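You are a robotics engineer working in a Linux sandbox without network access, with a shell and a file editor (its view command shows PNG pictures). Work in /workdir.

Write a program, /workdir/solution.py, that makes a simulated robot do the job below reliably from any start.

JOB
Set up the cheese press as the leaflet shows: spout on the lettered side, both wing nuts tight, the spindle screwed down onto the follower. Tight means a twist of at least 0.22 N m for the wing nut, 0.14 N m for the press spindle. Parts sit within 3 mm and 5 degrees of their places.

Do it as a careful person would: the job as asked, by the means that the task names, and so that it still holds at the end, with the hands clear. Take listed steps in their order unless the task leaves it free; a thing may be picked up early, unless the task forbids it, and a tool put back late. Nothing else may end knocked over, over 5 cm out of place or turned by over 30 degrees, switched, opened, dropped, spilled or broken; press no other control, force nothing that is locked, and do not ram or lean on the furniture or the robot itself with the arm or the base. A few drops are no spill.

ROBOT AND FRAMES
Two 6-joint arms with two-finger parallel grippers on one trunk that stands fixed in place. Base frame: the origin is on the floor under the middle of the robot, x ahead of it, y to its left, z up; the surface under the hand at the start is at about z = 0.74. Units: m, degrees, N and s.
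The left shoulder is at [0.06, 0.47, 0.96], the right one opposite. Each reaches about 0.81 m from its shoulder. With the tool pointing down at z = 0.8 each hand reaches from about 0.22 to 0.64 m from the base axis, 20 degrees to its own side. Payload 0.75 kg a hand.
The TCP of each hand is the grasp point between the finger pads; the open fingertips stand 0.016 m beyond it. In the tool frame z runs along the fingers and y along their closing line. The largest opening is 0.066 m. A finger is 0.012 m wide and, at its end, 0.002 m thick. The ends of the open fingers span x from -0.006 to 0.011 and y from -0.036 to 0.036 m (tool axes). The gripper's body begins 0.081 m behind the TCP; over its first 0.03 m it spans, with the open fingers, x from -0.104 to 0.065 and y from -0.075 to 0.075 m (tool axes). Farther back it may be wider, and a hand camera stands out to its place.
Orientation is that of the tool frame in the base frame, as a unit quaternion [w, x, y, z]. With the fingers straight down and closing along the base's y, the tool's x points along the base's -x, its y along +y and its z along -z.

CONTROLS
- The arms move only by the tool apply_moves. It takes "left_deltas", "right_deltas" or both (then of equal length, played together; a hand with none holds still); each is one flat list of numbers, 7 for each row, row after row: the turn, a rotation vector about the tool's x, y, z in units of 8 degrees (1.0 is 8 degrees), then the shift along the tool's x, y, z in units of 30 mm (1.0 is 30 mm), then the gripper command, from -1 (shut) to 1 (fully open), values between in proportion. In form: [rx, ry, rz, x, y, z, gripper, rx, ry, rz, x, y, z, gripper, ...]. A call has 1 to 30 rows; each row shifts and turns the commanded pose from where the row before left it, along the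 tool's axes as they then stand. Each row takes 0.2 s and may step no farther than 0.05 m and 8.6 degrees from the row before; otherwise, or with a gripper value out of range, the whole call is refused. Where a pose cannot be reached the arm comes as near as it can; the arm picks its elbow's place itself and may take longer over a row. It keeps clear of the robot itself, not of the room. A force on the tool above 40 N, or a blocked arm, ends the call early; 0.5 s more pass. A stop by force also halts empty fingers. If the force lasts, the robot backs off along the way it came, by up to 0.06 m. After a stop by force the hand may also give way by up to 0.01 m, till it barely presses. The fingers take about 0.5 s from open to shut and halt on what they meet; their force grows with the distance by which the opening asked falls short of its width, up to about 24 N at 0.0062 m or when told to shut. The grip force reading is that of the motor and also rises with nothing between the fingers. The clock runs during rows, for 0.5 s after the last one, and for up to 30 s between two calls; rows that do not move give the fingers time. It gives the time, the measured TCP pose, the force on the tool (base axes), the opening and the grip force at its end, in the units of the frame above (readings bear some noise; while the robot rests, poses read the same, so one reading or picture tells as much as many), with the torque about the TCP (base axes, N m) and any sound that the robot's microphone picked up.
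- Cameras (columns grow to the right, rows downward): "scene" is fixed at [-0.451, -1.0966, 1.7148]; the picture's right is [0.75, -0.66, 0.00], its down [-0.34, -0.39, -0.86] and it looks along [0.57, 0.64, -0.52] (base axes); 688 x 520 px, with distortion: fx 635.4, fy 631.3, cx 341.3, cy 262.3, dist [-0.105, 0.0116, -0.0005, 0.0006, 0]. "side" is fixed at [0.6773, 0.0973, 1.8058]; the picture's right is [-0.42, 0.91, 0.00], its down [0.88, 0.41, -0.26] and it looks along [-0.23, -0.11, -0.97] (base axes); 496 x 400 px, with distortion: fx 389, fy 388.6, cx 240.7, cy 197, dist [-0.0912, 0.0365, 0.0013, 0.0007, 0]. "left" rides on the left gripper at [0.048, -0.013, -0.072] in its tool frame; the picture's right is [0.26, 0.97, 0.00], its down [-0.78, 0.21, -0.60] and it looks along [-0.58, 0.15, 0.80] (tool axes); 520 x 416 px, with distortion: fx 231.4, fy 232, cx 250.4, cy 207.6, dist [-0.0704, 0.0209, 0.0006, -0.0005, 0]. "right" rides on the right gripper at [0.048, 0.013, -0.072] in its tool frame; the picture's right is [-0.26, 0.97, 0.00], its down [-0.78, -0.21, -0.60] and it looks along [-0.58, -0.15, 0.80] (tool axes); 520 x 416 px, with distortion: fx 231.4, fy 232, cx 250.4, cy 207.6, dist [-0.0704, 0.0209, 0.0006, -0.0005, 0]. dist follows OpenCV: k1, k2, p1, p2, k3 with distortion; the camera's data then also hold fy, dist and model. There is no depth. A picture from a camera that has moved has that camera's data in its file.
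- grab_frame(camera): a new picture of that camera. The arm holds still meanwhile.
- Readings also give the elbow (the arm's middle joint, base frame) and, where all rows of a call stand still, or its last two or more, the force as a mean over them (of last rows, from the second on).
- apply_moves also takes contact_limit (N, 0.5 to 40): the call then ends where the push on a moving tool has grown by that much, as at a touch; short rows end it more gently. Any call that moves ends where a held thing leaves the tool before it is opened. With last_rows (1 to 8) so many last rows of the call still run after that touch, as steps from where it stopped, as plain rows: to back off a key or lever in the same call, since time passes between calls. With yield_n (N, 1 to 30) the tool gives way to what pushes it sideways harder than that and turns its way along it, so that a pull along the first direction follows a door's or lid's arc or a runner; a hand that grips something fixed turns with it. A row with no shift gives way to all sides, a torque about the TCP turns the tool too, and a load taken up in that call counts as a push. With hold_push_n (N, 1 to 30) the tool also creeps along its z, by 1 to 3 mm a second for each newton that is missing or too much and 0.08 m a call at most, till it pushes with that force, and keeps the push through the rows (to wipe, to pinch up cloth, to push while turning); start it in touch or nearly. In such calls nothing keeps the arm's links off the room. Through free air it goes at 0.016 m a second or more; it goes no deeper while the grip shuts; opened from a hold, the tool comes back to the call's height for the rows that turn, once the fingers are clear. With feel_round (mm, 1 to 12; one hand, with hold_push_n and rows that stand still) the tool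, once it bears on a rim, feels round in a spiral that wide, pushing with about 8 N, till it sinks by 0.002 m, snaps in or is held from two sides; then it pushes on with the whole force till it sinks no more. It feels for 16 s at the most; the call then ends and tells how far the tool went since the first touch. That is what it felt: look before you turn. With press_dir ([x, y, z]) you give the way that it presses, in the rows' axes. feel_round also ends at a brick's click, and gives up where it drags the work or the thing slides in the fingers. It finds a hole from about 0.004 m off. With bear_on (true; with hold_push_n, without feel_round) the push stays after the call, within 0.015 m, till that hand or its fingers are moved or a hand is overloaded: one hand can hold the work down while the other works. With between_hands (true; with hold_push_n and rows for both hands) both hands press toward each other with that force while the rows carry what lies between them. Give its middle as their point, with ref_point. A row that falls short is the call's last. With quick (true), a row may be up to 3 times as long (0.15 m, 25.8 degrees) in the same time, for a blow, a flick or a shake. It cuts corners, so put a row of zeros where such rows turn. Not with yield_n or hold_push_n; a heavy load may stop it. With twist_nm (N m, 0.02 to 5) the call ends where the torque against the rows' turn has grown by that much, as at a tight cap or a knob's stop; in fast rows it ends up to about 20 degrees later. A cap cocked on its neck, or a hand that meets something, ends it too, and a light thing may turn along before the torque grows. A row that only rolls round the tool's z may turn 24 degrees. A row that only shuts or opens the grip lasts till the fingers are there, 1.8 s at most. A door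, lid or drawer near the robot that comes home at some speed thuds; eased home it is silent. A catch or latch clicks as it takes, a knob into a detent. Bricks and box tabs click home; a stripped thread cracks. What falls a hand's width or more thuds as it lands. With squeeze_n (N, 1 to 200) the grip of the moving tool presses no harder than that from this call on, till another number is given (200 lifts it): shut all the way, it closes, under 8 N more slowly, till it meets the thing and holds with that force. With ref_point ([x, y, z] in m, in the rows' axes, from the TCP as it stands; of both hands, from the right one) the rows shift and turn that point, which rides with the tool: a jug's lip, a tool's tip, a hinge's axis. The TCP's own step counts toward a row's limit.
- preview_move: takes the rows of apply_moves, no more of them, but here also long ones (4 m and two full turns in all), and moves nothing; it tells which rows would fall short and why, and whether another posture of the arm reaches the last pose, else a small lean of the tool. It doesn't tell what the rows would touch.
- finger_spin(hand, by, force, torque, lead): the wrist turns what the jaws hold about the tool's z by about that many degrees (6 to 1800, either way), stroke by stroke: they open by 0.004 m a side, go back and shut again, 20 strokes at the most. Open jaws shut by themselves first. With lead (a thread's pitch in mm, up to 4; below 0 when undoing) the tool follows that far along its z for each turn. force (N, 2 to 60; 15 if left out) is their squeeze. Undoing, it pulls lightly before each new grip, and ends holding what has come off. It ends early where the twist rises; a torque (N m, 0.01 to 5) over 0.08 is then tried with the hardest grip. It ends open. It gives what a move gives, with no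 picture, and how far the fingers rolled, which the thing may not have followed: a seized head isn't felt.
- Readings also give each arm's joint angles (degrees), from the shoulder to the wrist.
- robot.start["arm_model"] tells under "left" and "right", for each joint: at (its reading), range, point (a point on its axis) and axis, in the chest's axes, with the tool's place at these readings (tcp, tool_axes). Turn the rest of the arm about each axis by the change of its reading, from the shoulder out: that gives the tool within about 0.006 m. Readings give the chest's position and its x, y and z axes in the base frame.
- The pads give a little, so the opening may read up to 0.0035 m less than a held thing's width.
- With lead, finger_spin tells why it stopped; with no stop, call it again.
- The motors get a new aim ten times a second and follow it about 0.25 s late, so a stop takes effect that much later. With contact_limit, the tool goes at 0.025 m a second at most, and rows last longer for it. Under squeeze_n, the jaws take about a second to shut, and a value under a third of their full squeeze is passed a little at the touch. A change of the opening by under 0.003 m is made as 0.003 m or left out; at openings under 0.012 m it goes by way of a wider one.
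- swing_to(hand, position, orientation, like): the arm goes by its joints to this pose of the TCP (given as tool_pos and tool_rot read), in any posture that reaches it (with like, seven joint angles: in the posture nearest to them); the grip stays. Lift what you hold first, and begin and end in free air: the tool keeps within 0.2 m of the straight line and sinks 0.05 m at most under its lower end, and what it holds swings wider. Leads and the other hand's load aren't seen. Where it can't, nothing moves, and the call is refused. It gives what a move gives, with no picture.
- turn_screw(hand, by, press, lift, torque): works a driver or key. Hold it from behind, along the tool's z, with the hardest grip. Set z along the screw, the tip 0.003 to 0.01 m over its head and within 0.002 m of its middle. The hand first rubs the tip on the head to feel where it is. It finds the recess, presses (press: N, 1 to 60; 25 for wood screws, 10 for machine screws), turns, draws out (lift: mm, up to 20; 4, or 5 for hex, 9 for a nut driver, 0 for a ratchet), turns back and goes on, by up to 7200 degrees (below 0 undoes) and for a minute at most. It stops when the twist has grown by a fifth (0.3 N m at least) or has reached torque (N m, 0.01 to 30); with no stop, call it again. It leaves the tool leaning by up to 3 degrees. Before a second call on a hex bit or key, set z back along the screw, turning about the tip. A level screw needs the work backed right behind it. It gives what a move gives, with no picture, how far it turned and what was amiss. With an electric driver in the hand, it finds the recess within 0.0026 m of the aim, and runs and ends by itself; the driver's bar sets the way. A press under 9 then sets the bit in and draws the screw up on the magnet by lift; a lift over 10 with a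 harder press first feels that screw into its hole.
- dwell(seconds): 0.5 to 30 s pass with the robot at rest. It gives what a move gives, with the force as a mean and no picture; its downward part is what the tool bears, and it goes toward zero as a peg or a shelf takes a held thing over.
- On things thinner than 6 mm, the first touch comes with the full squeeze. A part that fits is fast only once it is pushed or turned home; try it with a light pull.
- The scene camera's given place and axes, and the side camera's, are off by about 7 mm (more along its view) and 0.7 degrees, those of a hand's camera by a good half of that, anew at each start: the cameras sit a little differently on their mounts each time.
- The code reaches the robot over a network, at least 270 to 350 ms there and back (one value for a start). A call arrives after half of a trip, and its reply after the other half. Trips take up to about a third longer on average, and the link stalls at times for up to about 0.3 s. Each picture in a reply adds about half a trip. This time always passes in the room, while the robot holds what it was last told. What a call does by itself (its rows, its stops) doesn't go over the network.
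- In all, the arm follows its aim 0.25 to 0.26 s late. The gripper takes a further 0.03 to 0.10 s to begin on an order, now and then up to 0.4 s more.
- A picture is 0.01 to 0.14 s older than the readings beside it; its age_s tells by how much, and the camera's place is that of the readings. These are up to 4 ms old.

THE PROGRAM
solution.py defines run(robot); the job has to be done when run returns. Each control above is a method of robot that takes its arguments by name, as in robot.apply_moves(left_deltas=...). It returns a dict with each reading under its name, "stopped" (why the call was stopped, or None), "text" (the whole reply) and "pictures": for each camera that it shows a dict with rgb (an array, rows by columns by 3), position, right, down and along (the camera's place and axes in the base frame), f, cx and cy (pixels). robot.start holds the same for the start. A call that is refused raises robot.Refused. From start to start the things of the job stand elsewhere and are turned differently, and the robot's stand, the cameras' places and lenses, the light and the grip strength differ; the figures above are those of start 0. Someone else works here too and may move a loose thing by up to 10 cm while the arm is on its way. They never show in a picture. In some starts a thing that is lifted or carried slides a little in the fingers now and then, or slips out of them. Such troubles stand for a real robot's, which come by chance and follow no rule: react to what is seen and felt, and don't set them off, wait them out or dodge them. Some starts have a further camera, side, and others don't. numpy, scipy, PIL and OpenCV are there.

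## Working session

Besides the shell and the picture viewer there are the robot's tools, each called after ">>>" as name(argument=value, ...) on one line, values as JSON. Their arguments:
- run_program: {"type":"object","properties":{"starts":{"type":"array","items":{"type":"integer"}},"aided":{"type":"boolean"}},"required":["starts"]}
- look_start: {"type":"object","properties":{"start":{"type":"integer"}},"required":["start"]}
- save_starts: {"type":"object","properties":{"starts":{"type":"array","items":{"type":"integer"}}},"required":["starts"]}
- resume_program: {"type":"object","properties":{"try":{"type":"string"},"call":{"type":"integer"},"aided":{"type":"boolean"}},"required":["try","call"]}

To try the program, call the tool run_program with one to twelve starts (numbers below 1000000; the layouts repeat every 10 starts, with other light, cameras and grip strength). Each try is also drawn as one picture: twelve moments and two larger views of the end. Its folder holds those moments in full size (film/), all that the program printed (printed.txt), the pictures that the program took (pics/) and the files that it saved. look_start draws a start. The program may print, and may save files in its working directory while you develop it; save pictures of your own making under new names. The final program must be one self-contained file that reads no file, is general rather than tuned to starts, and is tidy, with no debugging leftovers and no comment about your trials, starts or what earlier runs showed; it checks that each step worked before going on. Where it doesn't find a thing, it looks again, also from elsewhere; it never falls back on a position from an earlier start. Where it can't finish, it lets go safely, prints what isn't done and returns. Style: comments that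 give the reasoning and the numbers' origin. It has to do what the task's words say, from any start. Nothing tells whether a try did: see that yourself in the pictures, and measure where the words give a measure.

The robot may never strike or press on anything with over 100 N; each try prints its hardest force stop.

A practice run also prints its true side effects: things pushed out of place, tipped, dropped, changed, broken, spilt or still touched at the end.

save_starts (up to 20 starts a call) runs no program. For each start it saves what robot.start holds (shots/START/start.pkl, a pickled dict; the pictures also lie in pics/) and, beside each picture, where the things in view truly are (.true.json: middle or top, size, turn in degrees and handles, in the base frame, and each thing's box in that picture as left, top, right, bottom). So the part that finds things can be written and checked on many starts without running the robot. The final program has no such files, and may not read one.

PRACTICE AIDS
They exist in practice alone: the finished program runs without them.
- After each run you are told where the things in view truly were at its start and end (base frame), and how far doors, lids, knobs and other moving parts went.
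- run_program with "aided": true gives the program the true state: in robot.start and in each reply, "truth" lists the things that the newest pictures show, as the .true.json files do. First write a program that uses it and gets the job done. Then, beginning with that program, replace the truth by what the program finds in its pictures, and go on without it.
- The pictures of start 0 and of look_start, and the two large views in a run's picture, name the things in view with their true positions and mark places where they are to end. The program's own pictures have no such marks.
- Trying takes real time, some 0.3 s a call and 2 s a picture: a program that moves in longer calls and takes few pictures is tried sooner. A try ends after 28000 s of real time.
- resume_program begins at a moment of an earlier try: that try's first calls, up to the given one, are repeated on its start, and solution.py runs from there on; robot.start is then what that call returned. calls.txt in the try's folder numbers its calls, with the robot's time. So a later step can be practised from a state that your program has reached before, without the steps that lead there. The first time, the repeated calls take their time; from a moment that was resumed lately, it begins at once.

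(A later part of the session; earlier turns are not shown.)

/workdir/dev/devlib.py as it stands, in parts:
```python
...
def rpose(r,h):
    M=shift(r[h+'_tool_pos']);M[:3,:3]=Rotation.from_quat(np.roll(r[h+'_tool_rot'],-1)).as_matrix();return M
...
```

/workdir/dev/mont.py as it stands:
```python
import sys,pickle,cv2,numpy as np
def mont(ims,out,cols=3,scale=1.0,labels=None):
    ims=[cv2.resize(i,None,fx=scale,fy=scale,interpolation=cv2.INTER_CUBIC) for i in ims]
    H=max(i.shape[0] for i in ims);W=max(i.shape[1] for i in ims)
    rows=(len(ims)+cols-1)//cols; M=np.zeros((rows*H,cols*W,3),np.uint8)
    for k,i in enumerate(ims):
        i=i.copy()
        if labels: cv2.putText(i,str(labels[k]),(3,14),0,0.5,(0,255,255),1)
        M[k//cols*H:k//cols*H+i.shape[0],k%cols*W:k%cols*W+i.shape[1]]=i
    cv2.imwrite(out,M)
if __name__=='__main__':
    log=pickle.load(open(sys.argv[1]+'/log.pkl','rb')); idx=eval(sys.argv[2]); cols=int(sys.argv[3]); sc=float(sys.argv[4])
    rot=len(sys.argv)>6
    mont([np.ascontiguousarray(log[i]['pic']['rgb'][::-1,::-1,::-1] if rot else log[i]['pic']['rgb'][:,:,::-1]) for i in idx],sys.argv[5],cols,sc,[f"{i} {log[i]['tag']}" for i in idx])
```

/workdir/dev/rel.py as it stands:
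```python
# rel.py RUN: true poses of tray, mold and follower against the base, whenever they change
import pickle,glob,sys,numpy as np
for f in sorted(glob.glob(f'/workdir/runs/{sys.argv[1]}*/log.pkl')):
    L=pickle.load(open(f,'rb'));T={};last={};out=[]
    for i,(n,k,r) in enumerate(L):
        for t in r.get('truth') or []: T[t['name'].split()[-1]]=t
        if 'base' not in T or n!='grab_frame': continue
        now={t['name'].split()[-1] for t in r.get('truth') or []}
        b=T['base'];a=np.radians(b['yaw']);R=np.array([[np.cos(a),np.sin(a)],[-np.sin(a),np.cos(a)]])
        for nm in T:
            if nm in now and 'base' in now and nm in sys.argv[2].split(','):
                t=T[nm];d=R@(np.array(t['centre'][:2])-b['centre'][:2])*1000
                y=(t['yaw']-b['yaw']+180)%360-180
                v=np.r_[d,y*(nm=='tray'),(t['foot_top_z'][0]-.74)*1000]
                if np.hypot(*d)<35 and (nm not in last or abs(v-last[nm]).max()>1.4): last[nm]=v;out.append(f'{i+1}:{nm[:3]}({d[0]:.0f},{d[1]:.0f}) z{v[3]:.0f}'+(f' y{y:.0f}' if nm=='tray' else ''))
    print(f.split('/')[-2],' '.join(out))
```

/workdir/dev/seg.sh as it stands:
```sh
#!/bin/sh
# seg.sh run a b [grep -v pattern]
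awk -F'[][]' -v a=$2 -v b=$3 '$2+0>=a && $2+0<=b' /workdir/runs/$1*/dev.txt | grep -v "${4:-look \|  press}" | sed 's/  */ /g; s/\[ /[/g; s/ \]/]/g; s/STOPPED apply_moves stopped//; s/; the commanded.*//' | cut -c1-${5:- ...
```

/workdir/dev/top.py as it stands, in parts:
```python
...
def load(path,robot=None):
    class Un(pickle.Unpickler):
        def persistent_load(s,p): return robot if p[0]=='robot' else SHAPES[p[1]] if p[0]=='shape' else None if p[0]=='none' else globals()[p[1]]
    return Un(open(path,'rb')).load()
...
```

```bash
cd /workdir; sh dev/seg.sh 022_start45 850 1000 "look \|  press\|  at \|peck" 140 | head -40;  grep -B8 -A4 "no free way" runs/022_start42/dev.txt | cut -c1-170; cd dev; python3 rel.py 022 tray,mold,follower | cut -c1-220
```

```text
[870] pressed [1.1 -0.8 0.5] [-1. 0.7 0.1]
[871] TROUBLE the right hand does not reach [0.287 -0.207 0.962]
[877] down [0. 0.8 4.4] [-0.2 -0.4 -0.3] [2.9 0.7 0.3] TRUE [0.379, -0.522] z-2-20 yaw-51 tilt100
[882] found 90 [0.3916 -0.5119 0.7517] TRUE [0.381, -0.52] z0-17 yaw-51 tilt90
[886] TAKE nut right lean 0 [-8.0223 22.2445 126.5381 -3.4995 31.724 -46.5925]
[896] took 0.0445 [0.1 0.8 -1.2] [-4.8 0.3 -2.1]
[911] pressed [0.7 -0.4 0.6] [-5.3 -3.6 1.]
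[928] pressed [-0.1 0.4 0.1] [0.9 -0.1 0.2]
[948] pressed [1.9 -1.8 -9.8] [-2.6 -1.7 -0.]
[956] located 0.8571428571428571 [-0.4 -0.4 10.1] [0.3 0.1 119.8] TRUE [0.286, -0.203] z191-214 yaw-151 tilt0
[964] stroke 69.7 [0.9 -1. 1.5] [-0.11 0.18 0.01] 0.0162 [-0.4 1.2 201.8 TRUE [0.286, -0.204] z191-214 yaw163 tilt0
[965] stroke 69.9 [3.1 0.6 2.1] [0.04 -0.03 0.04] 0.0163 [0.1 0.6 201.3 TRUE [0.286, -0.204] z190-213 yaw-17 tilt0
[966] stroke 69.7 [2.4 -0.2 -0.1] [-0.01 0.1 0.08] 0.0163 [-0.7 1.2 200.8 TRUE [0.286, -0.204] z189-213 yaw164 tilt0
[967] stroke 69.9 [2.8 0.7 -0.2] [0.04 0.12 0.04] 0.0163 [-0.7 0.9 200.5 TRUE [0.285, -0.204] z189-212 yaw-16 tilt0
[968] stroke 69.8 [1.2 -1. 0.5] [-0.03 0.13 0.07] 0.0163 [-0.7 1.1 200.6 TRUE [0.285, -0.204] z188-211 yaw164 tilt0
[969] stroke 69.4 [-0.7 -2.5 0.8] [0.24 -0.14 0.11] 0.0163 [-0.7 0.8 200. TRUE [0.285, -0.204] z188-211 yaw-16 tilt0
[970] stroke 69.3 [1. -2.2 -0.2] [0.22 -0.13 0.14] 0.0163 [-0.8 0.8 200.1 TRUE [0.285, -0.204] z187-210 yaw165 tilt0
[971] step 73.1 [0.1 -1.7 -0.4] [0.12 0.02 0.11] 0.0163
[972] step 77.2 [0.5 -2.7 -1.2] [0.22 -0.02 0.14] 0.0163
[973] step 81.2 [-0.2 -1.9 0.2] [0.2 -0.05 0.11] 0.0163
[974] step 85.4 [-1.2 -3.6 1.7] [0.15 -0.04 0.14] 0.0163
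[975] step 89.4 [-1.3 -5.3 -0.3] [0.19 -0.06 0.15] 0.0163
[976] step 93.2 [-1.7 -2.3 -0.7] [0.17 -0.06 0.15] 0.0163
[977] step 97.4 [-0.1 -2.2 -0.3] [0.24 -0.1 0.15] 0.0163
[978] step 101.5 [1.4 -1. 0.] [0.14 0.04 0.18] 0.0163
[979] step 105.5 [0. -2.2 -0.2] [0.16 -0.03 0.18] 0.0163
[980] step 109.7 [0.4 0. -0.1] [0.13 -0.05 0.12] 0.0163
[981] step 113.7 [-0.9 -4.1 -0.4] [0.1 0.04 0.12] 0.0163
[982] step 117.5 [-1.9 -5. -0.4] [0.13 -0.07 0.12] 0.0163
[983] step 121.7 [-0.9 -4.4 0.4] [0.15 -0.06 0.06] 0.0163
[984] step 125.8 [-1.1 -4.8 -0.3] [0.13 0.03 0.09] 0.0163
[985] step 129.7 [-1.6 -4.1 0.] [0.16 0.03 0.15] 0.0163
[986] step 133.1 [-2.1 -4.3 1.2] [0.23 0.09 0.17] 0.0163
[987] step 137.2 [-1.5 -3.7 2.2] [0.07 0.28 0.13] 0.0164
[988] step 141.1 [-1.5 -4.7 1.6] [0.05 0.27 0.14] 0.0164
[989] step 144.8 [1.3 -2.1 4.8] [0.04 0.38 0.23] 0.0164
[990] step 148.7 [-1.1 -1.7 4.1] [0.08 0.34 0.2] 0.0164
[991] step 152.9 [0.9 -1. 1.8] [0.05 0.26 0.21] 0.0164
[992] step 156.9 [-2.1 -3.7 -0.3] [0.23 0.09 0.23] 0.0164
[993] step 160.9 [-0.2 -2.3 0.2] [0.28 0.02 0.23] 0.0164
[85] look 18 right  boa94 cro63 tub89 tub67 nut80 bas96
[85] drag [ 1.4 -2.2 -4.1] [-0.4 -0.  -0.6] corr [ 1.4 -0.3 -0. ] [ 0.   0.  -0.4] creep 1.1 0.0055 [-0.6 -9.  -0.5]
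[87] look 19 right  boa94 cro63 tub88 tub51 nut74 was76 bas97
[87] drag [ 4.7 -3.7 -4. ] [-0.1 -0.3 -0.9] corr [ 0.8 -0.2 -0. ] [ 0.   0.  -0.6] creep 1.2 0.0055 [  0.3 -10.6   0.1]
[89] look 20 right  boa95 cro67 tub93 tub56 nut73 was69 bas96
[89] drag [-2.7 -0.3 -3.8] [-0.5  0.3 -0. ] corr [-0.5  0.2 -0. ] [ 0.   0.  -0.2] creep 1.0 0.0055 [ 1.9  0.5 -2.3]
[93] look 21 right  boa93 cro82 tub88 tub66 nut79 tip87 bas95
[93] plan [(0, array([ 0.406, -0.051])), (1, array([ 0.354, -0.001])), (0, array([ 0.349, -0.04 ]))]
[93] TROUBLE no free way for the right hand
[93] plan [(0, array([ 0.406, -0.051])), (1, array([ 0.354, -0.001])), (0, array([ 0.349, -0.04 ]))]
[97] look 22 right  tra87 mol81 tip93 bas97
[102] look 23 right  tra86 mol66 bas92
[108] look 24 right  tra86 mol98 bas94
022_start40 156:tra(-1,-22) z62 y4 160:tra(1,-22) z59 y0 163:tra(-2,-20) z49 y0 166:tra(-1,-21) z50 y0 169:tra(0,-22) z35 y0 175:tra(-1,-21) z35 y0 184:tra(0,-22) z35 y0 199:mol(-5,-1) z71 203:mol(0,1) z64 206:mol(2,0) z
022_start41 158:tra(-1,-22) z70 y1 162:tra(2,-21) z60 y0 165:tra(1,-20) z50 y0 168:tra(2,-21) z35 y1 180:tra(0,-21) z35 y0 194:mol(5,-2) z73 198:mol(2,-1) z66 201:mol(1,1) z57 204:mol(-0,-1) z39 207:mol(1,1) z39 224:mol(
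022_start42 212:tra(2,-22) z70 y0 216:tra(-0,-21) z60 y0 219:tra(0,-21) z47 y0 222:tra(-0,-19) z47 y0 225:tra(-0,-21) z35 y0 253:mol(3,-2) z69 257:mol(-1,-1) z66 260:mol(2,0) z56 263:mol(0,0) z57 266:mol(0,1) z57 269:mol
022_start43 283:tra(1,-22) z65 y1 287:tra(-3,-22) z51 y0 290:tra(1,-24) z50 y0 293:tra(3,-20) z49 y1 296:tra(-2,-22) z47 y0 299:tra(-1,-24) z48 y0 302:tra(0,-18) z47 y0 305:tra(-1,-24) z34 y0 308:tra(0,-22) z35 y0 317:tr
022_start44 160:tra(-1,-23) z68 y-2 165:tra(-1,-23) z58 y0 168:tra(-1,-23) z45 y0 171:tra(-0,-21) z49 y0 174:tra(-0,-20) z35 y0 180:tra(-1,-23) z35 y-1 183:tra(1,-21) z35 y1 186:tra(-1,-20) z35 y0 192:tra(-1,-22) z35 y1 
022_start45 209:tra(-2,-20) z65 y0 213:tra(-2,-20) z55 y0 216:tra(-2,-23) z51 y0 219:tra(0,-21) z49 y0 222:tra(1,-22) z35 y1 228:tra(-1,-20) z35 y0 237:tra(-1,-22) z35 y0 255:mol(-0,2) z75 258:mol(-1,2) z77 260:mol(-2,-0
022_start46 175:tra(-2,-20) z70 y0 179:tra(0,-21) z53 y0 182:tra(-1,-21) z41 y0 185:tra(-0,-22) z47 y0 188:tra(0,-21) z35 y1 191:tra(-1,-23) z35 y-1 219:mol(-1,1) z73 223:mol(-1,2) z67 226:mol(1,-0) z57 229:mol(1,-1) z59
022_start47 178:tra(2,-20) z59 y2 182:tra(-0,-17) z54 y0 185:tra(2,-19) z48 y0 188:tra(-0,-21) z49 y1 191:tra(0,-23) z35 y0 194:tra(-1,-20) z35 y1 197:tra(3,-21) z35 y0 200:tra(0,-23) z34 y1 203:tra(-1,-21) z35 y1 206:tr
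022_start48 
022_start49 
```

```bash
cd /workdir/dev; cat > q8.py <<'E'
from devlib import *
import re
for d in sorted(glob.glob(f'/workdir/runs/{sys.argv[1]}*')):
    L=pickle.load(open(d+'/log.pkl','rb'));out=[];prev=-9
    for l in open(d+'/dev.txt'):
        m=re.match(r'\[(\d+)\] (stroke|step)',l)
        if not m: continue
        i=int(m[1])-1;r=L[i][2];P=rpose(r,'right');t=re.search(r'TRUE .* z(\d+)-\d+ yaw(\S+)',l)
        if i>prev+3: out.append(f'\n{d[-2:]}@{i+1}')
        T=-P[:3,2]@r['right_ft_torque'];prev=i
        out.append(f"|{T*100:.0f}"+('!' if r['stopped'] else '')+(f'z{t[1][1:]}' if t else '') if m[2]=='stroke' else f"{T*100:.0f}@{r['right_joint angles'][6]:.0f}")
    print(' '.join(out))
E
python3 q8.py 022 | grep -v "^$" | cut -c1-420;  python3 rel.py 022_start4[1-7] tray,mold,follower | awk '{print $1, $(NF-5), $(NF-4), $(NF-3),$(NF-2),$(NF-1),$NF}'
```

```text
41@988 |2z91 |5z90 |5z90 |6z89 |6z88 |0z88 |0z87 |6z86 |6z86 |8z85 |2z85 |5z84 |-10!z83 25@41 29@45 24@50 22@54 12@58 10@62 4@66 3@71 18@74 39@77 46@80 
41@1071 |5z90 |5z90 |7z89 |5z89 |4z88 |6z87 |4z87 |8z86 |6z85 |7z85 |13z85 
41@1095 |9z84 |6!z85 
41@1109 |-4!z84 
41@1124 |16!z84
42@799 |5z91 |1z90 |7z90 |6z89 |7z88 |6z88 |5z87 |2z86 |6z86 |8z85 |1z85 |1z84 |-4!z83 23@56 24@61 18@65 14@69 9@73 8@78 9@82 19@84 37@88 
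42@879 |5z90 |7z90 |1z89 |3z89 |4z88 |0z87 |6z87 |2z86 |11z86 |11z85 |19z86 
42@903 |-5!z84
45@964 |2z91 |4z90 |9z89 |4z89 |8z88 |9z88 |12z87 11@73 13@77 10@81 13@85 14@89 14@93 13@97 18@101 17@105 11@110 12@114 11@118 5@122 9@126 15@130 17@133 14@137 15@141 25@145 22@149 22@153 23@157 22@161 |4z86 |7z86 |3z85 |4z84 |10z84 |-10!z83 26@29 22@34 17@37 15@42 8@46 5@50 17@54 35@56 47@60 
45@1116 |5z91 |2z90 |7z90 |6z89 |-1!z89 
45@1136 |7z89 |6z88 |6z88 |9z87 |9z86 |7z86 
45@1155 |6z86 |1z85 |7z85 |4z84 |-21!z83 17@32 26@36 29@39 24@43 24@48 1@53 11@57 28@59 46@62 
45@1185 |-12!z83
46@823 |10z91 |7z90 |9z90 |8z89 |7z88 |11z88 |10z87 |6z86 |8z86 |12z85 |6z85 |9z84 |-6!z83 22@38 22@42 8@47 8@51 14@54 32@57 48@61 
46@944 |6z91 |6z90 |5z90 |6z89 |7z88 |4z88 |8z87 |3z87 |1z86 |17z85 14@73 13@76 8@81 21@84 22@88 21@93 19@96 13@101 17@104 14@109 18@112 13@117 9@121 12@125 7@129 15@133 19@136 15@141 15@144 22@148 22@152 24@156 18@160 |4z85 |3z84 |3z83 |-9!z83 21@-89 21@-84 20@-80 16@-76 12@-72 11@-67 6@-64 13@-60 34@-57 41@-54 
46@1046 |3z53 |2z52 |8z51 |7z50 |8z49 |7z48 |5z47 |4z47 |2z46 |2z45 |3z44 |8z43 |-24!z43 24@-9 28@-5 31@-2
47@732 |6z91 |-0z90 |6z89 |-0z89 |3z88 |4z87 |5z87 |4z86 |4z86 |4z85 |0z84 |5z84 |-11!z83 27@-36 30@-32 33@-28 17@-23 9@-19 30@-16 49@-13 
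47@820 |4z91 |2z90 |5z90 |5z89 |3z88 |8z88 |5z87 |2z86 |6z86 |5z85 |2z85 |4z84 |-17!z84 25@26 29@29 36@33 30@37 27@41 3@47 8@50 33@53 38@57 48@60 
47@894 |3z53 |3z52 |9z51 |2z50 |6z49 |4z48 |4z47 |1z46 |5z46 |3z45 |5z44 |3z43 |-26!z43 26@-14 29@-9
022_start41 1087:fol(-0,-1) z97 1115:fol(0,1) z97 1130:fol(1,-2) z97
022_start42 455:fol(-1,-5) z97 895:fol(1,-3) z97 909:mol(2,-2) z39
022_start43 400:fol(0,0) z97 403:fol(1,-3) z97 406:fol(0,0) z97
022_start44 288:fol(-3,2) z97 291:mol(-1,-1) z39 291:fol(-1,-2) z97
022_start45 319:fol(-1,1) z97 322:mol(-0,1) z39 334:fol(1,1) z97
022_start46 z39 995:tra(-1,-20) z35 y-1 1066:fol(1,6) z97
022_start47 847:mol(0,1) z39 913:mol(-1,3) z39 913:fol(-1,4) z97
```

```bash
cd /workdir/dev; cat > q9.py <<'E'
from devlib import *
for run,a in (('022_start46',985),('022_start47',835)):
    L=pickle.load(open(f'/workdir/runs/{run}/log.pkl','rb'));last=None
    for i in range(a,len(L)):
        T={t['name'].split()[-1][:4]:t for t in L[i][2].get('truth') or []}
        s=' '.join(f"{k}{tuple(np.round(np.array(T[k]['centre'])*1000).astype(int).tolist())}y{T[k]['yaw']:.0f}t{T[k]['tilt']}" for k in ('base','cros','tray','mold','foll','spin') if k in T and T[k]['centre'][1]>-.2)
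        if s!=last and ('mold' in s or 'foll' in s or 'spin' in s): print(run[-2:],i+1,s)
        last=s
E
python3 q9.py | cut -c1-200; cat ../runs/022_start46/printed.txt | tail -3 | cut -c1-300
```

```text
46 986 base(320, -70, 843)y0t0 cros(321, -70, 909)y0t0 tray(319, -91, 785)y-1t0 mold(319, -67, 821)y55t0 foll(318, -66, 859)y-153t0
46 988 base(320, -70, 843)y0t0 cros(321, -71, 909)y0t0 tray(319, -91, 785)y-1t0 mold(319, -67, 821)y55t0 foll(318, -66, 859)y-153t0
46 990 base(320, -71, 843)y0t0 cros(321, -71, 909)y-1t0 tray(319, -91, 785)y-1t0 mold(319, -67, 821)y55t0 foll(318, -66, 859)y-153t0
46 1009 base(320, -71, 843)y0t0 cros(321, -71, 909)y-1t0 tray(319, -91, 785)y-1t0 mold(319, -67, 821)y55t0 foll(318, -66, 859)y-153t0 spin(319, -66, 976)y-98t1
46 1011 base(320, -71, 843)y0t0 cros(321, -71, 909)y-1t0 tray(319, -91, 785)y-1t0 mold(319, -67, 821)y55t0 foll(318, -66, 859)y-153t0 spin(319, -66, 977)y-98t0
46 1014 base(320, -71, 843)y0t0 cros(321, -71, 909)y-1t0 tray(319, -91, 785)y-1t0 mold(319, -67, 821)y55t0 foll(318, -66, 859)y-153t0 spin(319, -68, 971)y-97t1
46 1017 base(320, -71, 843)y0t0 cros(321, -71, 909)y-1t0 tray(319, -91, 785)y-1t0 mold(319, -67, 821)y55t0 foll(318, -66, 859)y-153t0 spin(319, -70, 958)y-97t1
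46 1020 base(320, -71, 843)y0t0 cros(321, -71, 909)y-1t0 tray(319, -91, 785)y-1t0 mold(319, -67, 821)y55t0 foll(318, -66, 859)y-153t0 spin(324, -71, 957)y-97t1
46 1022 base(320, -71, 843)y0t0 cros(321, -71, 909)y-1t0 tray(319, -91, 785)y-1t0 mold(319, -67, 821)y55t0 foll(318, -66, 859)y-153t0 spin(323, -71, 957)y-98t1
46 1023 base(320, -71, 843)y0t0 cros(321, -71, 909)y-1t0 tray(319, -91, 785)y-1t0 mold(319, -67, 821)y55t0 foll(318, -66, 859)y-153t0 spin(321, -72, 958)y-98t1
46 1026 base(320, -71, 843)y0t0 cros(321, -71, 909)y-1t0 tray(319, -91, 785)y-1t0 mold(319, -67, 821)y55t0 foll(318, -66, 859)y-153t0 spin(321, -71, 952)y-98t0
46 1027 base(320, -71, 843)y0t0 cros(321, -71, 909)y-1t0 tray(319, -91, 785)y-1t0 mold(319, -67, 821)y55t0 foll(318, -66, 859)y-153t0 spin(321, -71, 947)y-98t0
46 1028 base(320, -71, 843)y0t0 cros(321, -71, 909)y-1t0 tray(319, -91, 785)y-1t0 mold(319, -67, 821)y55t0 foll(318, -66, 859)y-153t0 spin(322, -70, 941)y-98t0
46 1029 base(320, -71, 843)y0t0 cros(321, -71, 909)y-1t0 tray(319, -91, 785)y-1t0 mold(319, -67, 821)y55t0 foll(318, -66, 859)y-153t0 spin(322, -70, 935)y-98t0
46 1030 base(320, -71, 843)y0t0 cros(321, -71, 909)y-1t0 tray(319, -91, 785)y-1t0 mold(320, -67, 821)y55t0 foll(319, -66, 859)y-154t0 spin(321, -71, 930)y-98t0
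46 1046 base(320, -70, 843)y0t0 cros(321, -71, 910)y-1t0 tray(319, -91, 785)y-1t0 mold(320, -67, 822)y55t0 foll(319, -66, 860)y-154t0 spin(321, -70, 930)y-172t0
46 1047 base(320, -70, 843)y0t0 cros(320, -70, 910)y-1t0 tray(319, -91, 785)y-1t0 mold(320, -66, 822)y55t0 foll(319, -65, 860)y-154t0 spin(320, -70, 929)y8t0
46 1048 base(320, -70, 843)y0t0 cros(321, -70, 910)y-1t0 tray(319, -91, 785)y-1t0 mold(320, -67, 822)y55t0 foll(319, -65, 860)y-154t0 spin(321, -70, 928)y-172t0
46 1049 base(320, -71, 843)y-1t0 cros(321, -71, 910)y-1t0 tray(319, -92, 786)y-2t0 mold(320, -67, 822)y54t0 foll(319, -66, 860)y-155t0 spin(321, -71, 927)y8t1
46 1050 base(320, -71, 843)y-1t0 cros(321, -71, 910)y-1t0 tray(319, -91, 785)y-2t0 mold(320, -67, 822)y54t0 foll(319, -66, 860)y-154t0 spin(321, -71, 926)y-172t0
46 1051 base(320, -71, 843)y-1t0 cros(320, -71, 910)y-1t0 tray(319, -91, 785)y-2t0 mold(320, -67, 822)y54t0 foll(319, -66, 860)y-154t0 spin(320, -71, 925)y8t0
46 1052 base(320, -71, 843)y-1t0 cros(320, -71, 910)y-1t0 tray(319, -91, 785)y-2t0 mold(320, -67, 821)y54t0 foll(319, -66, 859)y-154t0 spin(320, -71, 924)y-171t0
46 1053 base(320, -72, 843)y-1t0 cros(321, -72, 910)y-2t0 tray(319, -92, 785)y-2t0 mold(320, -67, 822)y54t0 foll(320, -66, 860)y-155t0 spin(321, -72, 924)y9t0
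46 1054 base(320, -72, 843)y-1t0 cros(321, -72, 909)y-2t0 tray(319, -92, 785)y-2t0 mold(320, -67, 821)y54t0 foll(320, -66, 859)y-155t0 spin(321, -72, 923)y-171t0
46 1055 base(320, -72, 843)y-1t0 cros(321, -72, 909)y-2t0 tray(319, -91, 785)y-2t0 mold(320, -67, 821)y54t0 foll(320, -66, 859)y-155t0 spin(321, -72, 922)y9t0
46 1056 base(320, -72, 843)y-1t0 cros(321, -72, 910)y-2t0 tray(319, -91, 785)y-2t0 mold(320, -67, 821)y54t0 foll(320, -65, 859)y-155t0 spin(321, -72, 921)y-171t0
46 1057 base(321, -73, 843)y-2t0 cros(321, -73, 910)y-2t0 tray(320, -92, 785)y-3t0 mold(321, -68, 822)y53t0 foll(320, -66, 860)y-155t0 spin(321, -73, 920)y9t0
46 1058 base(320, -72, 843)y-2t0 cros(321, -73, 909)y-2t0 tray(319, -92, 785)y-3t0 mold(320, -68, 821)y53t0 foll(321, -66, 859)y-155t0 spin(321, -73, 920)y-92t0
46 1059 base(320, -72, 843)y-2t0 cros(321, -73, 909)y-2t0 tray(319, -92, 785)y-3t0 mold(320, -68, 821)y53t0 foll(321, -66, 859)y-155t0 spin(321, -73, 920)y-93t0
46 1060 base(320, -72, 843)y-2t0 cros(321, -73, 909)y-2t0 tray(319, -92, 785)y-3t0 mold(320, -68, 821)y53t0 foll(321, -66, 859)y-155t0 spin(321, -73, 919)y-97t0
46 1061 base(320, -72, 843)y-2t0 cros(321, -73, 909)y-2t0 tray(319, -92, 785)y-3t0 mold(320, -68, 821)y53t0 foll(321, -66, 859)y-155t0 spin(321, -73, 919)y-101t0
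47 836 base(342, -29, 843)y-35t0 cros(342, -28, 910)y-35t0 tray(329, -47, 785)y-35t0 mold(343, -28, 821)y-149t0 foll(344, -27, 859)y-180t0
47 837 base(342, -29, 843)y-35t0 cros(343, -28, 910)y-35t0 tray(329, -47, 785)y-35t0 mold(343, -28, 821)y-149t0 foll(344, -27, 859)y-180t0
47 838 base(342, -29, 843)y-35t0 cros(343, -28, 910)y-35t0 tray(329, -47, 785)y-35t0 mold(343, -27, 822)y-149t0 foll(344, -27, 860)y-180t0
47 840 base(342, -29, 843)y-35t0 cros(343, -28, 910)y-35t0 tray(329, -47, 785)y-35t0 mold(343, -28, 821)y-149t0 foll(344, -27, 859)y-180t0
47 864 base(342, -29, 843)y-35t0 cros(343, -28, 910)y-35t0 tray(329, -47, 785)y-35t0 mold(343, -28, 821)y-149t0 foll(344, -27, 859)y-180t0 spin(465, -136, 1028)y-170t12
47 865 base(342, -29, 843)y-35t0 cros(343, -28, 910)y-35t0 tray(329, -47, 785)y-35t0 mold(343, -28, 821)y-149t0 foll(344, -27, 859)y-180t0 spin(342, -27, 974)y-139t1
47 869 base(342, -29, 843)y-35t0 cros(343, -28, 910)y-35t0 tray(329, -47, 785)y-35t0 mold(343, -28, 821)y-149t0 foll(344, -27, 859)y-180t0 spin(345, -29, 968)y-140t0
47 872 base(342, -29, 843)y-35t0 cros(343, -28, 910)y-35t0 tray(329, -47, 785)y-35t0 mold(343, -28, 821)y-149t0 foll(344, -27, 859)y-180t0 spin(344, -28, 958)y-140t0
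47 875 base(342, -29, 843)y-35t0 cros(343, -28, 910)y-35t0 tray(329, -47, 785)y-35t0 mold(343, -28, 821)y-149t0 foll(344, -27, 859)y-180t0 spin(343, -28, 948)y-139t0
47 876 base(342, -29, 843)y-35t0 cros(343, -28, 910)y-35t0 tray(329, -47, 785)y-35t0 mold(343, -28, 821)y-149t0 foll(344, -27, 859)y-180t0 spin(343, -28, 938)y-139t0
47 877 base(342, -29, 843)y-35t0 cros(343, -28, 910)y-35t0 tray(329, -47, 785)y-35t0 mold(343, -27, 821)y-149t0 foll(344, -27, 859)y-180t0 spin(343, -28, 931)y-139t2
47 880 base(342, -29, 843)y-35t0 cros(343, -28, 910)y-35t0 tray(329, -47, 785)y-35t0 mold(343, -27, 821)y-149t0 foll(344, -27, 859)y-180t0 spin(343, -28, 930)y-139t0
47 894 base(342, -29, 843)y-35t0 cros(343, -28, 910)y-35t0 tray(329, -47, 785)y-35t0 mold(343, -27, 822)y-149t0 foll(344, -27, 860)y-180t0 spin(343, -28, 930)y144t0
47 895 base(342, -29, 843)y-35t0 cros(343, -28, 910)y-35t0 tray(330, -47, 785)y-35t0 mold(343, -27, 821)y-149t0 foll(345, -27, 859)y-180t0 spin(343, -28, 929)y-35t0
47 896 base(342, -29, 843)y-35t0 cros(343, -28, 910)y-35t0 tray(330, -47, 785)y-35t0 mold(343, -27, 821)y-149t0 foll(345, -27, 859)y-180t0 spin(343, -28, 928)y145t0
47 897 base(343, -29, 843)y-35t0 cros(343, -28, 910)y-35t0 tray(330, -46, 785)y-35t0 mold(343, -27, 821)y-149t0 foll(345, -27, 859)y-180t0 spin(343, -28, 927)y-34t0
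47 898 base(343, -29, 843)y-35t0 cros(343, -28, 909)y-35t0 tray(330, -46, 785)y-35t0 mold(343, -27, 821)y-149t0 foll(345, -27, 859)y-180t0 spin(343, -28, 926)y146t0
47 899 base(343, -29, 843)y-35t0 cros(343, -28, 909)y-35t0 tray(330, -46, 785)y-35t0 mold(343, -27, 821)y-149t0 foll(345, -26, 859)y-180t0 spin(343, -28, 925)y-34t0
47 900 base(343, -29, 843)y-35t0 cros(343, -28, 909)y-35t0 tray(330, -46, 785)y-35t0 mold(343, -27, 821)y-149t0 foll(345, -26, 859)y-180t0 spin(343, -28, 924)y146t0
47 901 base(343, -29, 843)y-35t0 cros(343, -28, 909)y-35t0 tray(330, -46, 785)y-35t0 mold(343, -27, 821)y-149t0 foll(345, -26, 859)y-180t0 spin(343, -28, 924)y-34t0
47 902 base(343, -29, 843)y-35t0 cros(343, -28, 909)y-35t0 tray(330, -46, 785)y-35t0 mold(344, -27, 821)y-149t0 foll(345, -26, 859)y-180t0 spin(343, -28, 923)y147t0
47 903 base(343, -29, 843)y-35t0 cros(343, -28, 909)y-35t0 tray(330, -46, 785)y-35t0 mold(344, -27, 821)y-149t0 foll(345, -26, 859)y-180t0 spin(343, -28, 922)y-33t0
47 904 base(343, -29, 843)y-35t0 cros(343, -28, 909)y-35t0 tray(330, -46, 785)y-35t0 mold(344, -27, 821)y-149t0 foll(345, -26, 859)y-180t0 spin(343, -28, 921)y147t0
47 905 base(343, -29, 843)y-35t0 cros(343, -28, 909)y-35t0 tray(330, -46, 785)y-35t0 mold(344, -26, 821)y-149t0 foll(345, -26, 859)y-180t0 spin(343, -28, 920)y-33t0
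47 906 base(343, -29, 843)y-35t0 cros(343, -28, 909)y-35t0 tray(330, -46, 785)y-35t0 mold(344, -26, 821)y-149t0 foll(345, -25, 859)y-180t0 spin(343, -28, 920)y-131t0
47 908 base(343, -29, 843)y-35t0 cros(343, -28, 909)y-35t0 tray(330, -46, 785)y-35t0 mold(344, -26, 821)y-149t0 foll(345, -25, 859)y-180t0 spin(343, -28, 920)y-135t0
```

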